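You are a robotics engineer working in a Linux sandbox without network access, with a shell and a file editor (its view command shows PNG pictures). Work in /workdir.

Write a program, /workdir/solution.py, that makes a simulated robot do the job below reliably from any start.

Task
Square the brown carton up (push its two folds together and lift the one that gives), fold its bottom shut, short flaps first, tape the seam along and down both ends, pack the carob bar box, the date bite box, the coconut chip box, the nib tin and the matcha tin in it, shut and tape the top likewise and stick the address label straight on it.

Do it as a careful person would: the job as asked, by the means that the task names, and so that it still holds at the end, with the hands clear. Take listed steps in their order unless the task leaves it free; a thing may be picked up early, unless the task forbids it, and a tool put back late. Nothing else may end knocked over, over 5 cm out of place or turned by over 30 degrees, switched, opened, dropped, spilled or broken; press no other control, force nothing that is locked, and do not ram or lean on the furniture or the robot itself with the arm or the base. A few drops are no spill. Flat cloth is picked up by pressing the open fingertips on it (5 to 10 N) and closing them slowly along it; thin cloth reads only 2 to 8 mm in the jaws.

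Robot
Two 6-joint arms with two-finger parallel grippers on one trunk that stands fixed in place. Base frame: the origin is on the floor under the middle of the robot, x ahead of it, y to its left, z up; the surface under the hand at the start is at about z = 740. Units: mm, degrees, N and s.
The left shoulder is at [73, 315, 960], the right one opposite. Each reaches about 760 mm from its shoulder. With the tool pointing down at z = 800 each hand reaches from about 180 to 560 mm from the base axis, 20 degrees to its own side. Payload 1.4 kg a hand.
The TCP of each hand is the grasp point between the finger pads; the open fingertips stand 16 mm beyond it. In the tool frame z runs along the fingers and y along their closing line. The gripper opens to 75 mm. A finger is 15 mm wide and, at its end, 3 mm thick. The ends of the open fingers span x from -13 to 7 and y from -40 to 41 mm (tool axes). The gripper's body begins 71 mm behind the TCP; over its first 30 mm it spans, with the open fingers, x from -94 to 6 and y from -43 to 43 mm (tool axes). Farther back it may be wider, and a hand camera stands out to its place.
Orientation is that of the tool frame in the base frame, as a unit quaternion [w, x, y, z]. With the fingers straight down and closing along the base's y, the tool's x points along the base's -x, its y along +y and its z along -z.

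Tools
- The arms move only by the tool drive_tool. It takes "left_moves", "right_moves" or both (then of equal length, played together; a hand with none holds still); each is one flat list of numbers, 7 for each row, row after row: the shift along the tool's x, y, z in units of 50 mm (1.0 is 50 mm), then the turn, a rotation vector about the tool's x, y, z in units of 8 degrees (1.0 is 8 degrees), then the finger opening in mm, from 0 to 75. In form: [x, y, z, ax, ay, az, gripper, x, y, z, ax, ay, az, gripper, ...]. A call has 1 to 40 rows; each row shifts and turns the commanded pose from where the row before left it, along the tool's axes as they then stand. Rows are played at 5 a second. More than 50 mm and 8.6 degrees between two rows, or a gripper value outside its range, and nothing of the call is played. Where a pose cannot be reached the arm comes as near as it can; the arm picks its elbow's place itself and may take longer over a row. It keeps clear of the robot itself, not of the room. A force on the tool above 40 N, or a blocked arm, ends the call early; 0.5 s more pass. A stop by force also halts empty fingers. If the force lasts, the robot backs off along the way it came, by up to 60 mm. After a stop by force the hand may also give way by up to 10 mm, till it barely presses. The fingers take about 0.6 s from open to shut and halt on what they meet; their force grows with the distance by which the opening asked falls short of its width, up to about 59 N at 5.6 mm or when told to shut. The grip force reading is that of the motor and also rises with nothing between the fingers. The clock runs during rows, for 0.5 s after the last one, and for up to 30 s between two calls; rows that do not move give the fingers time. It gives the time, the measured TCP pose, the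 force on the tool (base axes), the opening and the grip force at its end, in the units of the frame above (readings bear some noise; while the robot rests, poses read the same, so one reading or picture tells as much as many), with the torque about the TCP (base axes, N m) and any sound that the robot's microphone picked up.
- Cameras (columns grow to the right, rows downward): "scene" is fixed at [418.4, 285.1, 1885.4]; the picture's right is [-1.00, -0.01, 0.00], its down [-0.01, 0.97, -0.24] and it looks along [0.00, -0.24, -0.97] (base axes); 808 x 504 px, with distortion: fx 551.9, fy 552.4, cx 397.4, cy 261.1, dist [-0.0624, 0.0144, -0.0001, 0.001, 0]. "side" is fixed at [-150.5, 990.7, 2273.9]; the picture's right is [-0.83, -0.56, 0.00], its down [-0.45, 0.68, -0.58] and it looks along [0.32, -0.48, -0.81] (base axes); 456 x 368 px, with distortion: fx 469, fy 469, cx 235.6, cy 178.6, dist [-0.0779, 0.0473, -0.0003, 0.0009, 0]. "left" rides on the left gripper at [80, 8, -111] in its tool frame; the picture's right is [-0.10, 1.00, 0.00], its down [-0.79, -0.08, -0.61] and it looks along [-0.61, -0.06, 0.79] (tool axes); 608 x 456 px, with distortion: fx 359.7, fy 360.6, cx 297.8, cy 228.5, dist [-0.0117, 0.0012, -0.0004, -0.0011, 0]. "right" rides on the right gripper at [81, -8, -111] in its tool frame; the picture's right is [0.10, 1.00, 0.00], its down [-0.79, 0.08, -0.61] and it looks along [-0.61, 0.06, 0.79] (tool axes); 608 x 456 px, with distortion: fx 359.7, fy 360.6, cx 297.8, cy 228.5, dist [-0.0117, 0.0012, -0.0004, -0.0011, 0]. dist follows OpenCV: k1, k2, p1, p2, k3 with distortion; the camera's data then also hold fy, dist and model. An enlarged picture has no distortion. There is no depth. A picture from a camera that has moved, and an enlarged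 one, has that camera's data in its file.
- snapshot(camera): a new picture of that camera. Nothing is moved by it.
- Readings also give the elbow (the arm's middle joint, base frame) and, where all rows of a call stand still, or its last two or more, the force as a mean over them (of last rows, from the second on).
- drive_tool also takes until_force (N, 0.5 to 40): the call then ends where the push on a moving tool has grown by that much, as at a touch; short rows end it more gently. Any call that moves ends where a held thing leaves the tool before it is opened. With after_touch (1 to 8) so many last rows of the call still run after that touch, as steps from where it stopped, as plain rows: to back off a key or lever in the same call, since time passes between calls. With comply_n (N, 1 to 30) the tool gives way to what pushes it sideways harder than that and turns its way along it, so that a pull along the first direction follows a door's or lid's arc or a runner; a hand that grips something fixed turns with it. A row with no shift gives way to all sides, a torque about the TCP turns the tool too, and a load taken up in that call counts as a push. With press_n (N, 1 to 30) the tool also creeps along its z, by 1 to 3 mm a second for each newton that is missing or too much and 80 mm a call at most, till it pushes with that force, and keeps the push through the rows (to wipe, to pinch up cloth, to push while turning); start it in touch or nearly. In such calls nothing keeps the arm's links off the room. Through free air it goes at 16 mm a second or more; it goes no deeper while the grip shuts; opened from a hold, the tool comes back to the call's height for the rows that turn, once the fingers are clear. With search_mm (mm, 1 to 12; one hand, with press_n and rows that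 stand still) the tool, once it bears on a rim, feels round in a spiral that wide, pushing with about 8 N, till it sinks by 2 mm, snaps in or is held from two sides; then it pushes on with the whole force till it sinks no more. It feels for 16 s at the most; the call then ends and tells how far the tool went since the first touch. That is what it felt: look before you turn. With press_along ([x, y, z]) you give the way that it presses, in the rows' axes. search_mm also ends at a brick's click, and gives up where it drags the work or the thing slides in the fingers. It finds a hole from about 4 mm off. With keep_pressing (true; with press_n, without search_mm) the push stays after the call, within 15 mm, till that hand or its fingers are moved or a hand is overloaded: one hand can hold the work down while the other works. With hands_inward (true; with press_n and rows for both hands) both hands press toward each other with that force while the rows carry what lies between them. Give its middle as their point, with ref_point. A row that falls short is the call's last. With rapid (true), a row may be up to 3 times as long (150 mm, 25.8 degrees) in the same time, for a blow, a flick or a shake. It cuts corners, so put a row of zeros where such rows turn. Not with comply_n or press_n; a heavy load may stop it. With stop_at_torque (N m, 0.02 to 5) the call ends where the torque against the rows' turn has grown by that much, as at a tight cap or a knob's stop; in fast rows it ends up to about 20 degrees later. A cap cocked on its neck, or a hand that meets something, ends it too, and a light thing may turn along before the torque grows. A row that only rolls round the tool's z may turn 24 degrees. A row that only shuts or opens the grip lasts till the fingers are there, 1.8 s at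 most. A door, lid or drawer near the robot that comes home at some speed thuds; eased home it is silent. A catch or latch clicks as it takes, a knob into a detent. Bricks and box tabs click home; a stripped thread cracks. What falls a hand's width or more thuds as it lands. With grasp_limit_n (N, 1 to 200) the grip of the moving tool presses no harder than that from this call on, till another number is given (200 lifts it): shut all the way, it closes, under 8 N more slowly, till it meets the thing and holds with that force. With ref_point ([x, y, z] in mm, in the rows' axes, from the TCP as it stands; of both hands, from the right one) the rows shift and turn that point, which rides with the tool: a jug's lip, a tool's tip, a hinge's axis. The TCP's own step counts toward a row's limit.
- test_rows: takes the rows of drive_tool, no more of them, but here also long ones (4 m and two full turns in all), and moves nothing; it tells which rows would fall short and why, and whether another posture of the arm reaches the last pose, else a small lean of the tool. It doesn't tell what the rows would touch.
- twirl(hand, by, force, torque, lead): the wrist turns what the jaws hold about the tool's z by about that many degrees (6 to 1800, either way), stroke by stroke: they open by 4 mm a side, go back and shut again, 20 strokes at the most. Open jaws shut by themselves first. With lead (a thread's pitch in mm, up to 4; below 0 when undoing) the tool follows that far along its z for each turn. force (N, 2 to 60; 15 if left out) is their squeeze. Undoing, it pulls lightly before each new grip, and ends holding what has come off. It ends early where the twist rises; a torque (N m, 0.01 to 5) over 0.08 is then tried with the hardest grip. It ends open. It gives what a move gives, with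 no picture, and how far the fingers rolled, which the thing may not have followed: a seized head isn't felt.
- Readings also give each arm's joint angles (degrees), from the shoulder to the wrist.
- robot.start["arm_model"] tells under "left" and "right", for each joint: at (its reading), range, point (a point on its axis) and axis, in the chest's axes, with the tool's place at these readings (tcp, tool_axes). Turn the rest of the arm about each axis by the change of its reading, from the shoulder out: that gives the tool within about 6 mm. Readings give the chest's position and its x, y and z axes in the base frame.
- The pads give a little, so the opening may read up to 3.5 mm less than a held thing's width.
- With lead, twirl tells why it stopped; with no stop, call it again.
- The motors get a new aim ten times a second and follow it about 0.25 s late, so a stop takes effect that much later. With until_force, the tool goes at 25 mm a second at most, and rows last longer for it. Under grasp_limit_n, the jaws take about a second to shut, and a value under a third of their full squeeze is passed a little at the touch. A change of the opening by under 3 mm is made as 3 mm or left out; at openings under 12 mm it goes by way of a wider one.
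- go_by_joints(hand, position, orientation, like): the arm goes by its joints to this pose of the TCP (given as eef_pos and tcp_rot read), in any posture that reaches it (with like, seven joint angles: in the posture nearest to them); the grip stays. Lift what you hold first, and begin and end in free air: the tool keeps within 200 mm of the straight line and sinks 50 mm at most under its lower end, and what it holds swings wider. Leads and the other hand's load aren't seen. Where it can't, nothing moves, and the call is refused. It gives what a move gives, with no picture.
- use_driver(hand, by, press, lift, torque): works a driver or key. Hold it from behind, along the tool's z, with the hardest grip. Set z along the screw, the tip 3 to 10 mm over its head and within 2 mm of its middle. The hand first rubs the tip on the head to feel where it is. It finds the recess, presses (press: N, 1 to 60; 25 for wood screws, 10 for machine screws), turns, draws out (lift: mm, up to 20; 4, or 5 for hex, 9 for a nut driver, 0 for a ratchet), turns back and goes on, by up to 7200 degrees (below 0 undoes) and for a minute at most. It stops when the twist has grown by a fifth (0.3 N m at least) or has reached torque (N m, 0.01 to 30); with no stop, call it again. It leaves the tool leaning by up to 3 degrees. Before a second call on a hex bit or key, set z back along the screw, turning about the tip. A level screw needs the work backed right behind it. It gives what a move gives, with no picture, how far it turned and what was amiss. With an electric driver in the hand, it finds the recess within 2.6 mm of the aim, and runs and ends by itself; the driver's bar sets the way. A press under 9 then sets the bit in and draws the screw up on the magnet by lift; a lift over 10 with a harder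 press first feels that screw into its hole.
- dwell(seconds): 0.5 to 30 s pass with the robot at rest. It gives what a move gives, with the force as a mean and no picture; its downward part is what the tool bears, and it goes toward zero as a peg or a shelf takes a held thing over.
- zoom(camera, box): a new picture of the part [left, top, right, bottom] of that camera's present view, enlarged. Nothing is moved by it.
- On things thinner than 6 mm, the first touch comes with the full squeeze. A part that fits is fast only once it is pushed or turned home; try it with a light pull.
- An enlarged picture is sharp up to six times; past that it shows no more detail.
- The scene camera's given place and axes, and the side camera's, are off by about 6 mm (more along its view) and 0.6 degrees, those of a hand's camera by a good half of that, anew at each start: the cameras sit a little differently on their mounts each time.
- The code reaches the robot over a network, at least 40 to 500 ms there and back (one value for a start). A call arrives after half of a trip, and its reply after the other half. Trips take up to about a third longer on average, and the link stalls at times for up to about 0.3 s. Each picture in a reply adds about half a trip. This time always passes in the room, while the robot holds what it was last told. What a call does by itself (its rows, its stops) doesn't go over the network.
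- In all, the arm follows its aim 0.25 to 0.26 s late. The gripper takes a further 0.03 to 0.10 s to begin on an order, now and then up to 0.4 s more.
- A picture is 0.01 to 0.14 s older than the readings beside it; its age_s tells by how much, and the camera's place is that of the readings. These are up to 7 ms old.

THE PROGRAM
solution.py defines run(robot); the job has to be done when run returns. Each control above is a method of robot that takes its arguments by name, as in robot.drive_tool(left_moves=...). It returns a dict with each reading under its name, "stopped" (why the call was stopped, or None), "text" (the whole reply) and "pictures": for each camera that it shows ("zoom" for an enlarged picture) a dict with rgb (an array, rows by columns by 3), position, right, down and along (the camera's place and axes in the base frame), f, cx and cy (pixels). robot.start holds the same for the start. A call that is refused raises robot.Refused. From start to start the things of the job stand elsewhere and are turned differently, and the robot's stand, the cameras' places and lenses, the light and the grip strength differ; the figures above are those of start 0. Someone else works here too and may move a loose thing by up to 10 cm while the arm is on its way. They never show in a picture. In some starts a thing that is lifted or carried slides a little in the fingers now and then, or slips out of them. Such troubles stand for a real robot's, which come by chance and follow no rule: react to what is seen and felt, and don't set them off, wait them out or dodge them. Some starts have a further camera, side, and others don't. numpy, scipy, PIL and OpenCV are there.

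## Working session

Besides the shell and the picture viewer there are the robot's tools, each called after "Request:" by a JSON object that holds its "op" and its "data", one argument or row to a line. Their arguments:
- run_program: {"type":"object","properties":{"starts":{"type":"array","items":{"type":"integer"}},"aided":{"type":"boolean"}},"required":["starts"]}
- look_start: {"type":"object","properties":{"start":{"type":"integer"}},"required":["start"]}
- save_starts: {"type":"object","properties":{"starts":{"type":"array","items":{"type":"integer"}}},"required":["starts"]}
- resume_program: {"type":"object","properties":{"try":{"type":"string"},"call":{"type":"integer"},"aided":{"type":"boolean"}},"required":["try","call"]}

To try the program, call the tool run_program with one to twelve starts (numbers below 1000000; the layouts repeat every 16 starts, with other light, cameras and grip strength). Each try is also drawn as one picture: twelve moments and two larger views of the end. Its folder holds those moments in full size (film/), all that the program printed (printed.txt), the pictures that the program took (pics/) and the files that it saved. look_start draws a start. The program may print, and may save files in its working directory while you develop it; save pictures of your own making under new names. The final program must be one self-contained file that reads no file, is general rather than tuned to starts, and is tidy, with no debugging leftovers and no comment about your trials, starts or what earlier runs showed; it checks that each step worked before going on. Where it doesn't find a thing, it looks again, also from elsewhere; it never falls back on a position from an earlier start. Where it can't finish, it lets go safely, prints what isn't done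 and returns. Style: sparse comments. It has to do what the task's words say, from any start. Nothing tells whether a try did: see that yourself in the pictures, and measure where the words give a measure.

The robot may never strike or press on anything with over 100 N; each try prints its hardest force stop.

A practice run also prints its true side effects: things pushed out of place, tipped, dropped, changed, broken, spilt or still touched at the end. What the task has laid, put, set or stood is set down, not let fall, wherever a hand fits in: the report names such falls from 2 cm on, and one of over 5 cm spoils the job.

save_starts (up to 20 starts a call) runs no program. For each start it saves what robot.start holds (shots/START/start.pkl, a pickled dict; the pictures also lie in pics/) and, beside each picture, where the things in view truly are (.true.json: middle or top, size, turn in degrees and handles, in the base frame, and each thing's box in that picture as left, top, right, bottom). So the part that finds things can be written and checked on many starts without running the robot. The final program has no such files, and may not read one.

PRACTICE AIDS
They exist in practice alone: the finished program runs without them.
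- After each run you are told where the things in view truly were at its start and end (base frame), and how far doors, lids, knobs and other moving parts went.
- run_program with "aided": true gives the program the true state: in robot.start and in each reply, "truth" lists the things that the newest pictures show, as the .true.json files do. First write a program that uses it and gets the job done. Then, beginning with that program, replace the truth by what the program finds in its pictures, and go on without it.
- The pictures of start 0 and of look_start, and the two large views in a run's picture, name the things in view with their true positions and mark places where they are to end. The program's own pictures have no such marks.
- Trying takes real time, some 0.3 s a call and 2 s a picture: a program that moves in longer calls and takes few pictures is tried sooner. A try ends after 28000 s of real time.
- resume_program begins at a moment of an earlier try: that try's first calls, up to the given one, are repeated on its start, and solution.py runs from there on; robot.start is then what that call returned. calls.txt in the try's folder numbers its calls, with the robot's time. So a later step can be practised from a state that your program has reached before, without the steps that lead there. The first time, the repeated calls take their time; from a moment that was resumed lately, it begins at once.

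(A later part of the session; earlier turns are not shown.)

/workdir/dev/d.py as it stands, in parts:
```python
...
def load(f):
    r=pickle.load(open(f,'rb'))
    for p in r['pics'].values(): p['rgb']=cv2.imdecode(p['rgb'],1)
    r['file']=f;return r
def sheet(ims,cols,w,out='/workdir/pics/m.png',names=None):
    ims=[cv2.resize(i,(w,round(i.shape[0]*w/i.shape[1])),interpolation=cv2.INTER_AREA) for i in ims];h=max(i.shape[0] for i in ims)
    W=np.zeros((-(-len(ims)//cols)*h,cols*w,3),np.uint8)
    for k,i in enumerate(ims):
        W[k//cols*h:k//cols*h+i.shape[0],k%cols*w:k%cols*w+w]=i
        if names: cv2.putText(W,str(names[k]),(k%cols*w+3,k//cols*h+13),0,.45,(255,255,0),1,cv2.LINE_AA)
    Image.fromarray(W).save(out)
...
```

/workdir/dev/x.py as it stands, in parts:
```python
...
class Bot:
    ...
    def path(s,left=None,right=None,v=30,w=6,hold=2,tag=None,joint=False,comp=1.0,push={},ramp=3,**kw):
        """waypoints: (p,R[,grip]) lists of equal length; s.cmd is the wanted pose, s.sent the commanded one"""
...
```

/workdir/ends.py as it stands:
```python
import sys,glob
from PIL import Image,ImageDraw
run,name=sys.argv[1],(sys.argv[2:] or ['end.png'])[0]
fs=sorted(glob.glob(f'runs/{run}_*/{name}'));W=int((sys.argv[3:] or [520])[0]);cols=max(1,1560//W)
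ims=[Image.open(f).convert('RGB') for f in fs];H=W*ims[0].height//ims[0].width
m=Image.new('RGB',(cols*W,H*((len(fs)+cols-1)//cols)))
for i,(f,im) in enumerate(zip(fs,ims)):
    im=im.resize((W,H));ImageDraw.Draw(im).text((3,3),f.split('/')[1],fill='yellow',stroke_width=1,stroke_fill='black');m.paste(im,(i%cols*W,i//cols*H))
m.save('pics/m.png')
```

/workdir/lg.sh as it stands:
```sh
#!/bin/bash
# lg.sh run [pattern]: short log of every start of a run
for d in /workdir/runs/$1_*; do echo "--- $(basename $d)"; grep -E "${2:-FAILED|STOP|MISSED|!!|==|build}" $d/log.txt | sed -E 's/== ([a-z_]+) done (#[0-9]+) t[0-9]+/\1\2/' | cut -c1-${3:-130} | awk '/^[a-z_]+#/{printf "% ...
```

Request:
{"op": "run_program", "data": {
  "starts": [32,33,34,37,38,39,40,42,45,47],
  "aided": true
}}

```text
start 32: the program ran to its end; ended at 1459 s after 627 calls; force stops 0; side effects: none; picture: runs/132_start32/film.png
truly, at the start (base frame, mm): brown carton middle [489.0, 40.0, 742.0], turned -115.0 degrees; carob bar box middle [330.0, 310.0, 764.0], turned -88.0 degrees; brown carton inside top [448.0, 59.0, 818.0], turned -115.0 degrees; date bite box middle [410.0, 313.0, 766.0], turned -88.0 degrees; coconut chip box middle [485.0, 315.0, 766.0], turned -88.0 degrees; nib tin middle [555.0, 363.0, 767.0], turned -88.0 degrees; matcha tin middle [558.0, 273.0, 767.0], turned -88.0 degrees; address label middle [726.0, -340.0, 815.0], turned -100.0 degrees; brown carton back bottom flap middle [345.0, -59.0, 751.0], turned to 0.0 degrees (shut 90.0, open 0.0); brown carton back wall middle [426.0, -96.0, 751.0], turned to 178.0 degrees (shut 90.0, open 0.0); brown carton front bottom flap middle [408.0, 77.0, 742.0], turned to 0.0 degrees (shut 90.0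, open 0.0); brown carton left bottom flap middle [427.0, 107.0, 748.0], turned to 0.0 degrees (shut 90.0, open 0.0); brown carton back top flap middle [506.0, -134.0, 751.0], turned to 0.0 degrees (shut 90.0, open 0.0); brown carton left wall middle [504.0, 72.0, 748.0], turned to 2.0 degrees (shut 90.0, open 0.0); brown carton front top flap middle [569.0, 2.0, 742.0], turned to 0.0 degrees (shut 90.0, open 0.0); brown carton left top flap middle [581.0, 36.0, 748.0], turned to 0.0 degrees (shut 90.0, open 0.0)
truly, at the end (base frame, mm): brown carton middle [393.0, -91.0, 792.0], turned 150.0 degrees; carob bar box middle [466.0, -11.0, 762.0], turned -30.0 degrees; brown carton inside top [431.0, -24.0, 748.0], turned 150.0 degrees; date bite box middle [430.0, -69.0, 764.0], turned -28.0 degrees; coconut chip box middle [430.0, -68.0, 800.0], turned -32.0 degrees; nib tin middle [496.0, -19.0, 799.0], turned -127.0 degrees; matcha tin middle [444.0, 6.0, 796.0], turned -112.0 degrees; address label middle [422.0, -53.0, 845.0], turned -119.0 degrees; red tape gun middle [445.0, -355.0, 777.0], turned -5.0 degrees; tape gun board middle [450.0, -347.0, 744.0], turned -104.0 degrees; snack board middle [440.0, 314.0, 744.0], turned -88.0 degrees; brown carton front top flap middle [412.0, -58.0, 843.0], turned to 90.2 degrees (shut 90.0, open 0.0)
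truly, parts that move: brown carton back bottom flap turns from 90 (shut) to 0 (open) degrees: 0 at the start, -33.2 to 90.3 on the way, 90 at the end; brown carton back wall turns from 90 (shut) to 0 (open) degrees: 178 at the start, 45 to 178 on the way, 90.5 at the end; brown carton front bottom flap turns from 90 (shut) to 0 (open) degrees: 0 at the start, -10.7 to 90.3 on the way, 90 at the end; brown carton left bottom flap turns from 90 (shut) to 0 (open) degrees: 0 at the start, 0 to 106.2 on the way, 89.7 at the end; brown carton back top flap turns from 90 (shut) to 0 (open) degrees: 0 at the start, -2.1 to 90.3 on the way, 90.2 at the end; brown carton left wall turns from 90 (shut) to 0 (open) degrees: 2 at the start, 2 to 135 on the way, 89.5 at the end; brown carton front top flap turns from 90 (shut) to 0 (open) degrees: 0 at the start, -7.9 to 90.3 on the way, 90.2 at the end; brown carton left top flap turns from 90 (shut) to 0 (open) degrees: 0 at the start, -3 to 98.5 on the way, 89.9 at the end

start 33: the program ran to its end; ended at 1371 s after 644 calls; force stops 0; side effects: none; picture: runs/132_start33/film.png
truly, at the start (base frame, mm): brown carton middle [408.0, 44.0, 742.0], turned -111.0 degrees; carob bar box middle [272.0, 303.0, 764.0], turned -91.0 degrees; brown carton inside top [366.0, 60.0, 818.0], turned -111.0 degrees; date bite box middle [352.0, 302.0, 766.0], turned -91.0 degrees; coconut chip box middle [427.0, 301.0, 766.0], turned -91.0 degrees; nib tin middle [499.0, 344.0, 767.0], turned -91.0 degrees; matcha tin middle [498.0, 254.0, 767.0], turned -91.0 degrees; address label middle [671.0, -341.0, 815.0], turned -76.0 degrees; brown carton back bottom flap middle [271.0, -64.0, 751.0], turned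 to 0.0 degrees (shut 90.0, open 0.0); brown carton right bottom flap middle [262.0, -98.0, 744.0], turned to -0.0 degrees (shut 90.0, open 0.0); brown carton back wall middle [354.0, -96.0, 751.0], turned to 178.0 degrees (shut 90.0, open 0.0); brown carton front bottom flap middle [325.0, 76.0, 742.0], turned to 0.0 degrees (shut 90.0, open 0.0); brown carton left bottom flap middle [342.0, 107.0, 748.0], turned to 0.0 degrees (shut 90.0, open 0.0); brown carton left wall middle [421.0, 77.0, 748.0], turned to 2.0 degrees (shut 90.0, open 0.0); brown carton back top flap middle [437.0, -128.0, 751.0], turned to 0.0 degrees (shut 90.0, open 0.0); brown carton front top flap middle [491.0, 12.0, 742.0], turned to 0.0 degrees (shut 90.0, open 0.0)
truly, at the end (base frame, mm): brown carton middle [406.0, -96.0, 792.0], turned 150.0 degrees; carob bar box middle [479.0, -12.0, 762.0], turned -28.0 degrees; brown carton inside top [445.0, -30.0, 748.0], turned 150.0 degrees; date bite box middle [446.0, -74.0, 764.0], turned -29.0 degrees; coconut chip box middle [442.0, -76.0, 800.0], turned -31.0 degrees; nib tin middle [509.0, -27.0, 799.0], turned -129.0 degrees; matcha tin middle [453.0, 0.0, 796.0], turned -112.0 degrees; address label middle [431.0, -57.0, 845.0], turned -121.0 degrees; snack board middle [382.0, 301.0, 744.0], turned -91.0 degrees; red tape gun middle [389.0, -338.0, 777.0], turned 14.0 degrees; tape gun board middle [392.0, -331.0, 744.0], turned -85.0 degrees
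truly, parts that move: brown carton back bottom flap turns from 90 (shut) to 0 (open) degrees: 0 at the start, -32 to 90.3 on the way, 90 at the end; brown carton right bottom flap turns from 90 (shut) to 0 (open) degrees: -0 at the start, -0.2 to 105 on the way, 89.7 at the end; brown carton back wall turns from 90 (shut) to 0 (open) degrees: 178 at the start, 45 to 178 on the way, 92.6 at the end; brown carton front bottom flap turns from 90 (shut) to 0 (open) degrees: 0 at the start, -12 to 90.3 on the way, 90 at the end; brown carton left bottom flap turns from 90 (shut) to 0 (open) degrees: 0 at the start, 0 to 104.6 on the way, 89.7 at the end; brown carton left wall turns from 90 (shut) to 0 (open) degrees: 2 at the start, 2 to 135 on the way, 87.4 at the end; brown carton back top flap turns from 90 (shut) to 0 (open) degrees: 0 at the start, -1.4 to 90.3 on the way, 90.2 at the end; brown carton front top flap turns from 90 (shut) to 0 (open) degrees: 0 at the start, -0.2 to 90.3 on the way, 90.2 at the end

start 34: the program ran to its end; ended at 1403 s after 690 calls; force stops 2, the hardest at 40 N; side effects: none; picture: runs/132_start34/film.png
truly, at the start (base frame, mm): brown carton middle [495.0, 58.0, 742.0], turned -95.0 degrees; carob bar box middle [374.0, 361.0, 764.0], turned -92.0 degrees; brown carton inside top [450.0, 61.0, 818.0], turned -95.0 degrees; date bite box middle [454.0, 359.0, 766.0], turned -92.0 degrees; coconut chip box middle [529.0, 357.0, 766.0], turned -92.0 degrees; nib tin middle [602.0, 400.0, 767.0], turned -92.0 degrees; matcha tin middle [600.0, 310.0, 767.0], turned -92.0 degrees; address label middle [763.0, -272.0, 815.0], turned -81.0 degrees; brown carton back bottom flap middle [394.0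, -85.0, 751.0], turned to 0.0 degrees (shut 90.0, open 0.0); brown carton right bottom flap middle [395.0, -120.0, 744.0], turned to -0.0 degrees (shut 90.0, open 0.0); brown carton front bottom flap middle [406.0, 65.0, 742.0], turned to 0.0 degrees (shut 90.0, open 0.0); brown carton left bottom flap middle [413.0, 99.0, 748.0], turned to 0.0 degrees (shut 90.0, open 0.0); brown carton back wall middle [483.0, -92.0, 751.0], turned to 178.0 degrees (shut 90.0, open 0.0); brown carton left wall middle [498.0, 93.0, 748.0], turned to 2.0 degrees (shut 90.0, open 0.0); brown carton back top flap middle [571.0, -99.0, 751.0], turned to 0.0 degrees (shut 90.0, open 0.0); brown carton front top flap middle [583.0, 50.0, 742.0], turned to 0.0 degrees (shut 90.0, open 0.0)
truly, at the end (base frame, mm): brown carton middle [386.0, -83.0, 792.0], turned 150.0 degrees; carob bar box middle [464.0, 1.0, 763.0], turned 151.0 degrees; date bite box middle [429.0, -58.0, 764.0], turned -31.0 degrees; coconut chip box middle [424.0, -61.0, 800.0], turned -33.0 degrees; nib tin middle [487.0, -13.0, 799.0], turned -132.0 degrees; matcha tin middle [432.0, 20.0, 796.0], turned -114.0 degrees; address label middle [409.0, -45.0, 845.0], turned -120.0 degrees; red tape gun middle [501.0, -346.0, 777.0], turned -13.0 degrees; snack board middle [484.0, 358.0, 744.0], turned -92.0 degrees; tape gun board middle [516.0, -342.0, 744.0], turned -112.0 degrees; brown carton front top flap middle [405.0, -50.0, 843.0], turned to 90.2 degrees (shut 90.0, open 0.0); brown carton right top flap middle [360.0, 21.0, 839.0], turned to 89.9 degrees (shut 90.0, open 0.0); brown carton right wall middle [327.0, 40.0, 792.0], turned to 89.1 degrees (shut 90.0, open 0.0); brown carton left top flap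 middle [487.0, -53.0, 839.0], turned to 89.9 degrees (shut 90.0, open 0.0); brown carton back top flap middle [442.0, 18.0, 843.0], turned to 90.2 degrees (shut 90.0, open 0.0); brown carton back wall middle [461.0, 51.0, 792.0], turned to 90.9 degrees (shut 90.0, open 0.0)
truly, parts that move: brown carton back bottom flap turns from 90 (shut) to 0 (open) degrees: 0 at the start, -34.6 to 90.3 on the way, 90 at the end; brown carton right bottom flap turns from 90 (shut) to 0 (open) degrees: -0 at the start, -0 to 105.7 on the way, 89.7 at the end; brown carton front bottom flap turns from 90 (shut) to 0 (open) degrees: 0 at the start, -4 to 90.3 on the way, 90 at the end; brown carton left bottom flap turns from 90 (shut) to 0 (open) degrees: 0 at the start, 0 to 106.3 on the way, 89.7 at the end; brown carton back wall turns from 90 (shut) to 0 (open) degrees: 178 at the start, 45 to 178 on the way, 90.9 at the end; brown carton left wall turns from 90 (shut) to 0 (open) degrees: 2 at the start, 2 to 135 on the way, 89.1 at the end; brown carton back top flap turns from 90 (shut) to 0 (open) degrees: 0 at the start, -1.3 to 90.3 on the way, 90.2 at the end; brown carton front top flap turns from 90 (shut) to 0 (open) degrees: 0 at the start, -9.8 to 90.3 on the way, 90.2 at the end

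start 37: the program ran to its end; ended at 1584 s after 643 calls; force stops 0; side effects: none; picture: runs/132_start37/film.png
truly, at the start (base frame, mm): brown carton middle [338.0, 24.0, 742.0], turned -76.0 degrees; carob bar box middle [219.0, 287.0, 764.0], turned -87.0 degrees; brown carton inside top [295.0, 13.0, 818.0], turned -76.0 degrees; date bite box middle [298.0, 291.0, 766.0], turned -87.0 degrees; coconut chip box middle [373.0, 296.0, 766.0], turned -87.0 degrees; nib tin middle [443.0, 345.0, 767.0], turned -87.0 degrees; matcha tin middle [448.0, 255.0, 767.0], turned -87.0 degrees; address label middle [627.0, -322.0, 815.0], turned -104.0 degrees; snack board middle [328.0, 293.0, 744.0], turned -87.0 degrees; brown carton front bottom flap middle [252.0, 2.0, 742.0], turned to 0.0 degrees (shut 90.0, open 0.0); brown carton back bottom flap middle [290.0, -143.0, 751.0], turned to 0.0 degrees (shut 90.0, open 0.0); brown carton left bottom flap middle [247.0, 37.0, 748.0], turned to 0.0 degrees (shut 90.0, open 0.0); brown carton back wall middle [376.0, -121.0, 751.0], turned to 178.0 degrees (shut 90.0, open 0.0); brown carton left wall middle [330.0, 58.0, 748.0], turned to 2.0 degrees (shut 90.0, open 0.0); brown carton left top flap middle [412.0, 79.0, 748.0], turned to 0.0 degrees (shut 90.0, open 0.0); brown carton front top flap middle [424.0, 46.0, 742.0], turned to 0.0 degrees (shut 90.0, open 0.0)
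truly, at the end (base frame, mm): brown carton middle [405.0, -89.0, 792.0], turned 151.0 degrees; carob bar box middle [483.0, -1.0, 763.0], turned -28.0 degrees; brown carton inside top [442.0, -22.0, 748.0], turned 151.0 degrees; date bite box middle [446.0, -64.0, 764.0], turned -29.0 degrees; coconut chip box middle [440.0, -62.0, 800.0], turned -28.0 degrees; nib tin middle [514.0, -18.0, 800.0], turned -130.0 degrees; matcha tin middle [447.0, 13.0, 796.0], turned -109.0 degrees; address label middle [426.0, -49.0, 845.0], turned -119.0 degrees; snack board middle [328.0, 293.0, 744.0], turned -87.0 degrees; red tape gun middle [362.0, -359.0, 777.0], turned 5.0 degrees; tape gun board middle [366.0, -351.0, 744.0], turned -94.0 degrees
truly, parts that move: brown carton front bottom flap turns from 90 (shut) to 0 (open) degrees: 0 at the start, -0.7 to 90.3 on the way, 90 at the end; brown carton back bottom flap turns from 90 (shut) to 0 (open) degrees: 0 at the start, -31.7 to 90.3 on the way, 90 at the end; brown carton left bottom flap turns from 90 (shut) to 0 (open) degrees: 0 at the start, 0 to 104.7 on the way, 89.7 at the end; brown carton back wall turns from 90 (shut) to 0 (open) degrees: 178 at the start, 45 to 178 on the way, 92.5 at the end; brown carton left wall turns from 90 (shut) to 0 (open) degrees: 2 at the start, 2 to 135 on the way, 87.5 at the end; brown carton left top flap turns from 90 (shut) to 0 (open) degrees: 0 at the start, -7.7 to 102.3 on the way, 89.9 at the end; brown carton front top flap turns from 90 (shut) to 0 (open) degrees: 0 at the start, -0.6 to 90.3 on the way, 90.2 at the end; brown carton back top flap turns from 90 (shut) to 0 (open) degrees: 0 at the start, -1.1 to 90.3 on the way, 90.2 at the end

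start 38: the program ran to its end; ended at 1327 s after 627 calls; force stops 0; side effects: none; picture: runs/132_start38/film.png
truly, at the start (base frame, mm): brown carton middle [360.0, 95.0, 742.0], turned -108.0 degrees; carob bar box middle [279.0, 341.0, 764.0], turned -89.0 degrees; brown carton inside top [318.0, 109.0, 818.0], turned -108.0 degrees; date bite box middle [359.0, 342.0, 766.0], turned -89.0 degrees; coconut chip box middle [434.0, 343.0, 766.0], turned -89.0 degrees; nib tin middle [505.0, 389.0, 767.0], turned -89.0 degrees; matcha tin middle [506.0, 299.0, 767.0], turned -89.0 degrees; address label middle [659.0, -270.0, 815.0], turned -70.0 degrees; brown carton back bottom flap middle [229.0, -19.0, 751.0], turned to 0.0 degrees (shut 90.0, open 0.0); brown carton back wall middle [313.0, -47.0, 751.0], turned to 178.0 degrees (shut 90.0, open 0.0); brown carton front bottom flap middle [276.0, 123.0, 742.0], turned to 0.0 degrees (shut 90.0, open 0.0); snack board middle [389.0, 343.0, 744.0], turned -89.0 degrees; brown carton left bottom flap middle [291.0, 155.0, 748.0], turned to 0.0 degrees (shut 90.0, open 0.0); brown carton back top flap middle [397.0, -75.0, 751.0], turned to 0.0 degrees (shut 90.0, open 0.0); brown carton left wall middle [371.0, 128.0, 748.0], turned to 2.0 degrees (shut 90.0, open 0.0); brown carton front top flap middle [445.0, 67.0, 742.0], turned to 0.0 degrees (shut 90.0, open 0.0)
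truly, at the end (base frame, mm): brown carton middle [404.0, -101.0, 792.0], turned 149.0 degrees; carob bar box middle [478.0, -17.0, 762.0], turned -29.0 degrees; brown carton inside top [443.0, -35.0, 748.0], turned 149.0 degrees; date bite box middle [444.0, -79.0, 764.0], turned -31.0 degrees; coconut chip box middle [440.0, -82.0, 800.0], turned -30.0 degrees; nib tin middle [500.0, -31.0, 799.0], turned -122.0 degrees; matcha tin middle [444.0, 9.0, 795.0], turned -122.0 degrees; address label middle [426.0, -59.0, 845.0], turned -120.0 degrees; red tape gun middle [382.0, -354.0, 777.0], turned 8.0 degrees; tape gun board middle [384.0, -344.0, 744.0], turned -91.0 degrees; snack board middle [389.0, 342.0, 744.0], turned -89.0 degrees; brown carton front top flap middle [423.0, -68.0, 843.0], turned to 90.2 degrees (shut 90.0, open 0.0)
truly, parts that move: brown carton back bottom flap turns from 90 (shut) to 0 (open) degrees: 0 at the start, -31.7 to 90.3 on the way, 90 at the end; brown carton back wall turns from 90 (shut) to 0 (open) degrees: 178 at the start, 45 to 178 on the way, 92.6 at the end; brown carton front bottom flap turns from 90 (shut) to 0 (open) degrees: 0 at the start, -8.4 to 90.3 on the way, 90 at the end; brown carton left bottom flap turns from 90 (shut) to 0 (open) degrees: 0 at the start, 0 to 103.6 on the way, 89.7 at the end; brown carton back top flap turns from 90 (shut) to 0 (open) degrees: 0 at the start, -1.2 to 90.3 on the way, 90.2 at the end; brown carton left wall turns from 90 (shut) to 0 (open) degrees: 2 at the start, 2 to 135 on the way, 87.4 at the end; brown carton front top flap turns from 90 (shut) to 0 (open) degrees: 0 at the start, -0.7 to 90.3 on the way, 90.2 at the end; brown carton left top flap turns from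 90 (shut) to 0 (open) degrees: 0 at the start, -3.8 to 103.2 on the way, 89.9 at the end

start 39: the program ran to its end; ended at 1427 s after 649 calls; force stops 0; side effects: none; picture: runs/132_start39/film.png
truly, at the start (base frame, mm): brown carton middle [467.0, -21.0, 742.0], turned -70.0 degrees; carob bar box middle [320.0, 240.0, 764.0], turned -83.0 degrees; brown carton inside top [425.0, -36.0, 818.0], turned -70.0 degrees; date bite box middle [399.0, 249.0, 766.0], turned -83.0 degrees; coconut chip box middle [474.0, 258.0, 766.0], turned -83.0 degrees; nib tin middle [540.0, 312.0, 767.0], turned -83.0 degrees; matcha tin middle [550.0, 222.0, 767.0], turned -83.0 degrees; address label middle [753.0, -364.0, 815.0], turned -94.0 degrees; brown carton left bottom flap middle [375.0, -17.0, 748.0], turned to 0.0 degrees (shut 90.0, open 0.0); brown carton front bottom flap middle [384.0, -52.0, 742.0], turned to 0.0 degrees (shut 90.0, open 0.0); brown carton back bottom flap middle [435.0, -192.0, 751.0], turned to 0.0 degrees (shut 90.0, open 0.0); brown carton left wall middle [455.0, 12.0, 748.0], turned to 2.0 degrees (shut 90.0, open 0.0); brown carton back wall middle [519.0, -162.0, 751.0], turned to 178.0 degrees (shut 90.0, open 0.0); brown carton left top flap middle [535.0, 41.0, 748.0], turned to 0.0 degrees (shut 90.0, open 0.0); brown carton front top flap middle [550.0, 10.0, 742.0], turned to 0.0 degrees (shut 90.0, open 0.0); brown carton back top flap middle [602.0, -131.0, 751.0], turned to 0.0 degrees (shut 90.0, open 0.0)
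truly, at the end (base frame, mm): brown carton middle [396.0, -79.0, 792.0], turned 150.0 degrees; carob bar box middle [478.0, 2.0, 763.0], turned -29.0 degrees; brown carton inside top [434.0, -12.0, 748.0], turned 150.0 degrees; date bite box middle [438.0, -56.0, 764.0], turned -30.0 degrees; coconut chip box middle [430.0, -59.0, 800.0], turned -34.0 degrees; nib tin middle [495.0, -10.0, 799.0], turned -113.0 degrees; matcha tin middle [442.0, 26.0, 795.0], turned -104.0 degrees; address label middle [417.0, -39.0, 845.0], turned -120.0 degrees; red tape gun middle [461.0, -429.0, 777.0], turned -8.0 degrees; tape gun board middle [465.0, -424.0, 744.0], turned -106.0 degrees; snack board middle [429.0, 253.0, 744.0], turned -83.0 degrees; brown carton front top flap middle [415.0, -46.0, 843.0], turned to 90.2 degrees (shut 90.0, open 0.0)
truly, parts that move: brown carton left bottom flap turns from 90 (shut) to 0 (open) degrees: 0 at the start, -0.1 to 103.8 on the way, 89.7 at the end; brown carton front bottom flap turns from 90 (shut) to 0 (open) degrees: 0 at the start, -3.7 to 90.3 on the way, 90 at the end; brown carton back bottom flap turns from 90 (shut) to 0 (open) degrees: 0 at the start, -31.9 to 90.3 on the way, 90 at the end; brown carton left wall turns from 90 (shut) to 0 (open) degrees: 2 at the start, 2 to 135 on the way, 89.7 at the end; brown carton back wall turns from 90 (shut) to 0 (open) degrees: 178 at the start, 45 to 178 on the way, 90.3 at the end; brown carton left top flap turns from 90 (shut) to 0 (open) degrees: 0 at the start, -4.6 to 101.2 on the way, 89.9 at the end; brown carton front top flap turns from 90 (shut) to 0 (open) degrees: 0 at the start, -11.6 to 90.3 on the way, 90.2 at the end; brown carton back top flap turns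 from 90 (shut) to 0 (open) degrees: 0 at the start, -1.1 to 90.3 on the way, 90.2 at the end

start 40: the program ran to its end; ended at 1354 s after 639 calls; force stops 0; side effects: none; picture: runs/132_start40/film.png
truly, at the start (base frame, mm): carob bar box middle [327.0, 254.0, 764.0], turned -85.0 degrees; brown carton inside top [400.0, -28.0, 818.0], turned -101.0 degrees; date bite box middle [407.0, 261.0, 766.0], turned -85.0 degrees; coconut chip box middle [482.0, 267.0, 766.0], turned -85.0 degrees; nib tin middle [549.0, 318.0, 767.0], turned -85.0 degrees; matcha tin middle [557.0, 229.0, 767.0], turned -85.0 degrees; address label middle [740.0, -357.0, 815.0], turned -85.0 degrees; brown carton front bottom flap middle [356.0, -20.0, 742.0], turned to 0.0 degrees (shut 90.0, open 0.0); brown carton left bottom flap middle [366.0, 14.0, 748.0], turned to 0.0 degrees (shut 90.0, open 0.0); brown carton back bottom flap middle [329.0, -168.0, 751.0], turned to 0.0 degrees (shut 90.0, open 0.0); brown carton left wall middle [450.0, -2.0, 748.0], turned to 2.0 degrees (shut 90.0, open 0.0); brown carton back wall middle [416.0, -184.0, 751.0], turned to 178.0 degrees (shut 90.0, open 0.0); brown carton left top flap middle [533.0, -18.0, 748.0], turned to 0.0 degrees (shut 90.0, open 0.0); brown carton front top flap middle [531.0, -53.0, 742.0], turned to 0.0 degrees (shut 90.0, open 0.0); brown carton back top flap middle [503.0, -200.0, 751.0], turned to 0.0 degrees (shut 90.0, open 0.0); snack board middle [437.0, 263.0, 744.0], turned -85.0 degrees
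truly, at the end (base frame, mm): brown carton middle [418.0, -93.0, 792.0], turned 149.0 degrees; carob bar box middle [499.0, -12.0, 763.0], turned -29.0 degrees; brown carton inside top [457.0, -27.0, 748.0], turned 149.0 degrees; date bite box middle [465.0, -74.0, 765.0], turned -30.0 degrees; coconut chip box middle [456.0, -73.0, 800.0], turned -31.0 degrees; nib tin middle [521.0, -24.0, 799.0], turned -110.0 degrees; matcha tin middle [466.0, 6.0, 796.0], turned -105.0 degrees; address label middle [443.0, -48.0, 845.0], turned -121.0 degrees; snack board middle [437.0, 263.0, 744.0], turned -85.0 degrees; red tape gun middle [495.0, -420.0, 777.0], turned 29.0 degrees; tape gun board middle [495.0, -414.0, 744.0], turned -70.0 degrees; brown carton front top flap middle [437.0, -60.0, 843.0], turned to 90.2 degrees (shut 90.0, open 0.0)
truly, parts that move: brown carton front bottom flap turns from 90 (shut) to 0 (open) degrees: 0 at the start, -13.2 to 90.3 on the way, 90 at the end; brown carton left bottom flap turns from 90 (shut) to 0 (open) degrees: 0 at the start, 0 to 98 on the way, 89.7 at the end; brown carton back bottom flap turns from 90 (shut) to 0 (open) degrees: 0 at the start, -31.8 to 90.3 on the way, 90 at the end; brown carton left wall turns from 90 (shut) to 0 (open) degrees: 2 at the start, 2 to 135 on the way, 87.5 at the end; brown carton back wall turns from 90 (shut) to 0 (open) degrees: 178 at the start, 45 to 178 on the way, 92.5 at the end; brown carton left top flap turns from 90 (shut) to 0 (open) degrees: 0 at the start, -6.2 to 102.8 on the way, 89.9 at the end; brown carton front top flap turns from 90 (shut) to 0 (open) degrees: 0 at the start, -0.7 to 90.3 on the way, 90.2 at the end; brown carton back top flap turns from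 90 (shut) to 0 (open) degrees: 0 at the start, -2.1 to 90.3 on the way, 90.2 at the end

start 42: the program ran to its end; ended at 1451 s after 657 calls; force stops 0; side effects: none; picture: runs/132_start42/film.png
truly, at the start (base frame, mm): brown carton middle [339.0, -28.0, 742.0], turned -88.0 degrees; carob bar box middle [232.0, 255.0, 764.0], turned -86.0 degrees; brown carton inside top [295.0, -30.0, 818.0], turned -88.0 degrees; date bite box middle [312.0, 260.0, 766.0], turned -86.0 degrees; coconut chip box middle [387.0, 265.0, 766.0], turned -86.0 degrees; nib tin middle [456.0, 314.0, 767.0], turned -86.0 degrees; matcha tin middle [462.0, 224.0, 767.0], turned -86.0 degrees; address label middle [610.0, -352.0, 815.0], turned -108.0 degrees; brown carton left wall middle [338.0, 7.0, 748.0], turned to 2.0 degrees (shut 90.0, open 0.0); brown carton back wall middle [344.0, -178.0, 751.0], turned to 178.0 degrees (shut 90.0, open 0.0); brown carton front bottom flap middle [251.0, -31.0, 742.0], turned to 0.0 degrees (shut 90.0, open 0.0); brown carton left bottom flap middle [253.0, 4.0, 748.0], turned to 0.0 degrees (shut 90.0, open 0.0); brown carton back bottom flap middle [255.0, -181.0, 751.0], turned to 0.0 degrees (shut 90.0, open 0.0); brown carton front top flap middle [428.0, -26.0, 742.0], turned to 0.0 degrees (shut 90.0, open 0.0); brown carton left top flap middle [423.0, 9.0, 748.0], turned to 0.0 degrees (shut 90.0, open 0.0); brown carton back top flap middle [432.0, -176.0, 751.0], turned to 0.0 degrees (shut 90.0, open 0.0)
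truly, at the end (base frame, mm): brown carton middle [370.0, -75.0, 792.0], turned 150.0 degrees; carob bar box middle [445.0, 14.0, 762.0], turned -29.0 degrees; brown carton inside top [408.0, -8.0, 748.0], turned 150.0 degrees; date bite box middle [410.0, -50.0, 764.0], turned -30.0 degrees; coconut chip box middle [407.0, -56.0, 800.0], turned -31.0 degrees; nib tin middle [470.0, -5.0, 799.0], turned -115.0 degrees; matcha tin middle [406.0, 38.0, 795.0], turned -90.0 degrees; address label middle [390.0, -35.0, 845.0], turned -119.0 degrees; red tape gun middle [348.0, -389.0, 777.0], turned 9.0 degrees; tape gun board middle [353.0, -380.0, 744.0], turned -90.0 degrees; snack board middle [342.0, 262.0, 744.0], turned -86.0 degrees; brown carton front top flap middle [389.0, -42.0, 843.0], turned to 90.2 degrees (shut 90.0, open 0.0)
truly, parts that move: brown carton left wall turns from 90 (shut) to 0 (open) degrees: 2 at the start, 2 to 135 on the way, 87.5 at the end; brown carton back wall turns from 90 (shut) to 0 (open) degrees: 178 at the start, 45 to 178 on the way, 92.5 at the end; brown carton front bottom flap turns from 90 (shut) to 0 (open) degrees: 0 at the start, -7.6 to 90.3 on the way, 90 at the end; brown carton left bottom flap turns from 90 (shut) to 0 (open) degrees: 0 at the start, 0 to 102.8 on the way, 89.7 at the end; brown carton back bottom flap turns from 90 (shut) to 0 (open) degrees: 0 at the start, -30.1 to 90.3 on the way, 90 at the end; brown carton front top flap turns from 90 (shut) to 0 (open) degrees: 0 at the start, -11.3 to 90.3 on the way, 90.2 at the end; brown carton left top flap turns from 90 (shut) to 0 (open) degrees: 0 at the start, -3.7 to 94.8 on the way, 89.9 at the end; brown carton back top flap turns from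 90 (shut) to 0 (open) degrees: 0 at the start, -1.9 to 90.3 on the way, 90.2 at the end

start 45: the program ran to its end; ended at 1172 s after 563 calls; force stops 0; side effects: none; picture: runs/132_start45/film.png
truly, at the start (base frame, mm): brown carton middle [457.0, -45.0, 742.0], turned -111.0 degrees; carob bar box middle [330.0, 222.0, 764.0], turned -87.0 degrees; brown carton inside top [415.0, -29.0, 818.0], turned -111.0 degrees; date bite box middle [409.0, 227.0, 766.0], turned -87.0 degrees; coconut chip box middle [484.0, 231.0, 766.0], turned -87.0 degrees; nib tin middle [554.0, 280.0, 767.0], turned -87.0 degrees; matcha tin middle [559.0, 190.0, 767.0], turned -87.0 degrees; address label middle [721.0, -392.0, 815.0], turned -62.0 degrees; brown carton back bottom flap middle [320.0, -153.0, 751.0], turned to 0.0 degrees (shut 90.0, open 0.0); brown carton right bottom flap middle [311.0, -187.0, 744.0], turned to -0.0 degrees (shut 90.0, open 0.0); brown carton front bottom flap middle [374.0, -13.0, 742.0], turned to 0.0 degrees (shut 90.0, open 0.0); brown carton left bottom flap middle [390.0, 18.0, 748.0], turned to 0.0 degrees (shut 90.0, open 0.0); brown carton back wall middle [403.0, -185.0, 751.0], turned to 178.0 degrees (shut 90.0, open 0.0); brown carton left wall middle [470.0, -13.0, 748.0], turned to 2.0 degrees (shut 90.0, open 0.0); brown carton back top flap middle [486.0, -217.0, 751.0], turned to 0.0 degrees (shut 90.0, open 0.0); brown carton front top flap middle [540.0, -77.0, 742.0], turned to 0.0 degrees (shut 90.0, open 0.0)
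truly, at the end (base frame, mm): brown carton middle [423.0, -90.0, 792.0], turned 150.0 degrees; carob bar box middle [500.0, -3.0, 762.0], turned -29.0 degrees; brown carton inside top [462.0, -24.0, 748.0], turned 150.0 degrees; date bite box middle [466.0, -65.0, 764.0], turned -30.0 degrees; coconut chip box middle [461.0, -68.0, 800.0], turned -31.0 degrees; nib tin middle [530.0, -21.0, 799.0], turned -114.0 degrees; matcha tin middle [473.0, 6.0, 796.0], turned -102.0 degrees; address label middle [721.0, -392.0, 815.0], turned -62.0 degrees; red tape gun middle [454.0, -524.0, 777.0], turned 37.0 degrees; tape gun board middle [464.0, -446.0, 744.0], turned -102.0 degrees; snack board middle [439.0, 228.0, 744.0], turned -87.0 degrees; brown carton front top flap middle [436.0, -69.0, 872.0], turned to 41.3 degrees (shut 90.0, open 0.0)
truly, parts that move: brown carton back bottom flap turns from 90 (shut) to 0 (open) degrees: 0 at the start, -32 to 90.3 on the way, 90 at the end; brown carton right bottom flap turns from 90 (shut) to 0 (open) degrees: -0 at the start, -0 to 101.7 on the way, 89.7 at the end; brown carton front bottom flap turns from 90 (shut) to 0 (open) degrees: 0 at the start, -4.5 to 90.3 on the way, 90 at the end; brown carton left bottom flap turns from 90 (shut) to 0 (open) degrees: 0 at the start, 0 to 105.2 on the way, 89.7 at the end; brown carton back wall turns from 90 (shut) to 0 (open) degrees: 178 at the start, 45 to 178 on the way, 90.5 at the end; brown carton left wall turns from 90 (shut) to 0 (open) degrees: 2 at the start, 2 to 135 on the way, 89.5 at the end; brown carton back top flap turns from 90 (shut) to 0 (open) degrees: 0 at the start, -2 to 90.3 on the way, 49.9 at the end; brown carton front top flap turns from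 90 (shut) to 0 (open) degrees: 0 at the start, -0.6 to 83.3 on the way, 41.3 at the end
#561 FAILED END the tape gun could not be picked up ['tape', 'take_gun']

start 47: the program ran to its end; ended at 1537 s after 732 calls; force stops 0; side effects: none; picture: runs/132_start47/film.png
truly, at the start (base frame, mm): brown carton middle [383.0, 9.0, 742.0], turned 7.0 degrees; carob bar box middle [325.0, 270.0, 764.0], turned -94.0 degrees; brown carton inside top [388.0, -35.0, 818.0], turned 7.0 degrees; date bite box middle [405.0, 264.0, 766.0], turned -94.0 degrees; coconut chip box middle [479.0, 259.0, 766.0], turned -94.0 degrees; nib tin middle [555.0, 298.0, 767.0], turned -94.0 degrees; matcha tin middle [548.0, 208.0, 767.0], turned -94.0 degrees; address label middle [726.0, -378.0, 815.0], turned -107.0 degrees; snack board middle [435.0, 262.0, 744.0], turned -94.0 degrees; brown carton left bottom flap middle [358.0, -80.0, 748.0], turned to 0.0 degrees (shut 90.0, open 0.0); brown carton left wall middle [348.0, 5.0, 748.0], turned to 2.0 degrees (shut 90.0, open 0.0); brown carton front top flap middle [373.0, 97.0, 742.0], turned to 0.0 degrees (shut 90.0, open 0.0); brown carton left top flap middle [338.0, 89.0, 748.0], turned to 0.0 degrees (shut 90.0, open 0.0); brown carton front bottom flap middle [394.0, -79.0, 742.0], turned to 0.0 degrees (shut 90.0, open 0.0); brown carton back top flap middle [521.0, 115.0, 751.0], turned to 0.0 degrees (shut 90.0, open 0.0); brown carton right top flap middle [557.0, 115.0, 744.0], turned to -0.0 degrees (shut 90.0, open 0.0)
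truly, at the end (base frame, mm): brown carton middle [409.0, -80.0, 792.0], turned 150.0 degrees; carob bar box middle [485.0, 5.0, 762.0], turned -30.0 degrees; brown carton inside top [447.0, -14.0, 748.0], turned 150.0 degrees; date bite box middle [450.0, -58.0, 764.0], turned -33.0 degrees; coconut chip box middle [448.0, -55.0, 800.0], turned -33.0 degrees; nib tin middle [510.0, -5.0, 799.0], turned -131.0 degrees; matcha tin middle [460.0, 21.0, 796.0], turned -111.0 degrees; address label middle [431.0, -44.0, 845.0], turned -120.0 degrees; snack board middle [435.0, 262.0, 744.0], turned -94.0 degrees; red tape gun middle [451.0, -333.0, 777.0], turned 6.0 degrees; tape gun board middle [467.0, -327.0, 744.0], turned -93.0 degrees
truly, parts that move: brown carton left bottom flap turns from 90 (shut) to 0 (open) degrees: 0 at the start, 0 to 98.8 on the way, 89.7 at the end; brown carton left wall turns from 90 (shut) to 0 (open) degrees: 2 at the start, 2 to 135 on the way, 89.3 at the end; brown carton front top flap turns from 90 (shut) to 0 (open) degrees: 0 at the start, -0.1 to 90.3 on the way, 90.2 at the end; brown carton left top flap turns from 90 (shut) to 0 (open) degrees: 0 at the start, -3.9 to 96.5 on the way, 89.9 at the end; brown carton front bottom flap turns from 90 (shut) to 0 (open) degrees: 0 at the start, -2.6 to 90.3 on the way, 90 at the end; brown carton back top flap turns from 90 (shut) to 0 (open) degrees: 0 at the start, -2.6 to 90.3 on the way, 90.2 at the end; brown carton right top flap turns from 90 (shut) to 0 (open) degrees: -0 at the start, -0.7 to 97.9 on the way, 89.9 at the end; brown carton back wall turns from 90 (shut) to 0 (open) degrees: 178 at the start, 45 to 178 on the way, 90.7 at the end
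```

```bash
cd /workdir; ./lg.sh 132 'FAILED|MISSED [^a]|label [-0-9]' 110; grep -E 'gun|below|FAILED|handle' runs/132_start45/log.txt | cut -c1-110; python ends.py 132 end.png 390
```

```text
--- 132_start32
#625 label -30,-5,0 1
--- 132_start33
#642 label -31,-5,0 -1
--- 132_start34
#91 FAILED raise_fold stopped in row 7 (left hand): the force on the tool passed its limit at 40 N (the readin
#121 FAILED raise_fold stopped in row 7 (left hand): the force on the tool passed its limit at 40 N (the readi
#625 FAILED leave_seam stopped in row 5 (right hand): the arm was blocked; the commanded pose is now the measu
#688 label -32,-2,0 0
--- 132_start37
#641 label -32,-1,0 0
--- 132_start38
#625 label -30,1,0 1
--- 132_start39
#63 MISSED date bite box scene 401,243,6 0.27 err 1,-3,-1
#64 MISSED date bite box scene 401,243,6 0.27 err 1,-3,-1
#97 FAILED raise_fold the fold did not rise
#647 label -32,3,0 0
--- 132_start40
#382 MISSED below left 483,302,90 0.18 err -56,-14,-2
#382 FAILED carry it is not where it was
#637 label -26,-3,0 0
--- 132_start42
#342 FAILED carry stopped in row 4 (left hand): the held thing left the tool; the commanded pose is now the 
#655 label -32,1,0 1
--- 132_start45
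#503 FAILED lift_gun stopped in row 4 (right hand): the held thing left the tool; the commanded pose is now th
#511 FAILED lift_gun stopped in row 18 (right hand): the arm was blocked; the commanded pose is now the measur
#520 FAILED lift_gun stopped in row 18 (right hand): the arm was blocked; the commanded pose is now the measur
#529 FAILED lift_gun stopped in row 17 (right hand): the arm was blocked; the commanded pose is now the measur
#537 FAILED lift_gun stopped in row 18 (right hand): the arm was blocked; the commanded pose is now the measur
#546 FAILED lift_gun stopped in row 18 (right hand): the arm was blocked; the commanded pose is now the measur
#555 FAILED lift_gun stopped in row 18 (right hand): the arm was blocked; the commanded pose is now the measur
#561 FAILED END the tape gun could not be picked up ['tape', 'take_gun']
--- 132_start47
#136 FAILED raise_fold the fold did not rise
#225 FAILED crease_far stopped in row 5 (left hand): the held thing left the tool; the commanded pose is now t
#730 label -34,-1,0 0
#56 saw tape gun scene 453,-453,-3 0.88 err -1,3,-1
#57 saw tape gun scene 453,-453,-3 0.86 err -1,3,-1
#195 saw tape gun scene 453,-453,-3 0.86 err -1,3,-1
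#199 saw below right 459,-453,-2 0.78 err 6,0,1
#201 handle 22
#211 saw tape gun scene 463,-472,37 0.86 err -2,2,0
#212 saw tape gun scene 463,-472,37 0.86 err -2,2,0
#216 saw below right 461,-476,37 0.77 err -2,-4,0
#218 handle 22
#281 saw tape gun scene 459,-474,36 0.86 err -2,2,-1
#320 saw below left 319,215,3 0.83 err -3,-1,-1
#340 saw below left 398,220,2 0.83 err -3,0,-1
#360 saw below left 473,225,3 0.85 err -3,1,-1
#380 saw below left 539,275,87 0.68 err -5,3,0
#400 saw below left 545,185,77 0.71 err -4,1,0
#494 saw tape gun scene 459,-474,36 0.86 err -2,2,-1
#498 saw below right 457,-478,36 0.78 err -2,-4,0
#500 handle 22
#503 FAILED lift_gun stopped in row 4 (right hand): the held thing left the tool; the commanded pose is now th
#509 saw tape gun scene 444,-525,37 0.86 err -1,2,0
#511 FAILED lift_gun stopped in row 18 (right hand): the arm was blocked; the commanded pose is now the measur
#518 saw tape gun scene 444,-525,37 0.86 err -1,2,0
#520 FAILED lift_gun stopped in row 18 (right hand): the arm was blocked; the commanded pose is now the measur
#527 saw tape gun scene 444,-525,37 0.86 err -1,2,0
#529 FAILED lift_gun stopped in row 17 (right hand): the arm was blocked; the commanded pose is now the measur
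#535 saw tape gun scene 444,-525,37 0.86 err -1,2,0
#537 FAILED lift_gun stopped in row 18 (right hand): the arm was blocked; the commanded pose is now the measur
#544 saw tape gun scene 444,-525,37 0.86 err -1,2,0
#546 FAILED lift_gun stopped in row 18 (right hand): the arm was blocked; the commanded pose is now the measur
#553 saw tape gun scene 444,-525,37 0.86 err -1,2,0
#555 FAILED lift_gun stopped in row 18 (right hand): the arm was blocked; the commanded pose is now the measur
#561 FAILED END the tape gun could not be picked up ['tape', 'take_gun']
```

View /workdir/pics/m.png

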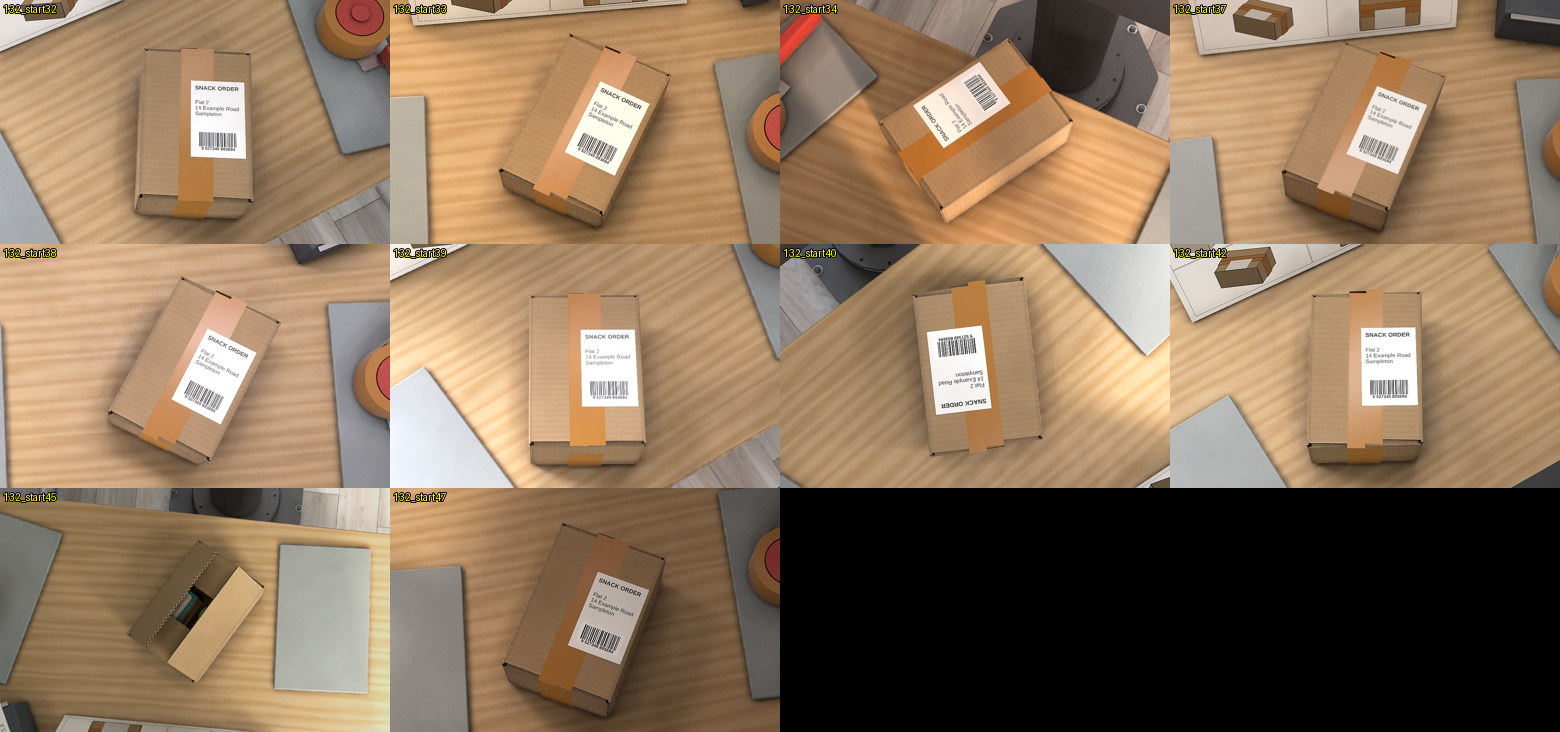

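```bash
cd /workdir && grep -E -A3 '^#(503|510|511) ' runs/132_start45/log.txt | cut -c1-260 | head -12; grep -B3 -A8 'FAILED leave_seam' runs/132_start34/log.txt | cut -c1-200; ls runs/132_start45/film; cd dev; python - <<'E'
from d import *
import json
def pic(f):
    c=json.load(open(f+'.json'));c['rgb']=np.array(Image.open(f+'.png').convert('RGB'));return c
ims=[np.array(Image.open(f).convert('RGB')) for f in sorted(glob.glob('../runs/132_start45/film/*'))[-3:-1]]
ims+= [pic('../runs/132_start45/pics/000_scene')['rgb']]
f='../runs/132_start45/pics/000_side'
import os
if os.path.exists(f+'.png'): ims.append(pic(f)['rgb'])
sheet(ims,2,780)
E
```

```text
#503 FAILED lift_gun stopped in row 4 (right hand): the held thing left the tool; the commanded pose is now the
#509 saw tape gun scene 444,-525,37 0.86 err -1,2,0
#510 STOP stopped in row 18 (right hand): the arm was blocked; the commanded pose is now the measured one
#510 ## the right forearm leant on something, up to 21 N
#511 FAILED lift_gun stopped in row 18 (right hand): the arm was blocked; the commanded pose is now the measure
#513 STOP stopped in row 6 (right hand): the arm was blocked; the commanded pose is now the measured one
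#513 ## the right forearm leant on something, up to 17 N
#518 saw tape gun scene 444,-525,37 0.86 err -1,2,0
#610 roll 148,-30,-25 0,0 -> 144,-36 22 snap
#624 STOP stopped in row 5 (right hand): the arm was blocked; the commanded pose is now the measured one
#624 ## the right forearm leant on something, up to 21 N
#625 FAILED leave_seam stopped in row 5 (right hand): the arm was blocked; the commanded pose is now the measured
#627 ## the right forearm leant on something, up to 12 N
#628 ## the right forearm leant on something, up to 5 N
#631 saw shut carton scene 433,-18,60 100 0.85
== tape done #631 t1279
#632 saw tape gun scene 529,-392,52 0.85 err -8,0,0
#636 saw below right 529,-390,53 0.59 err 0,2,0
#638 handle 22
#648 saw tape gun scene 507,-347,-15 0.86 err -5,2,-2
00_0s.png
01_39s.png
02_81s.png
03_122s.png
04_178s.png
05_288s.png
06_396s.png
07_550s.png
08_753s.png
09_897s.png
10_1056s.png
11_1172s.png
```

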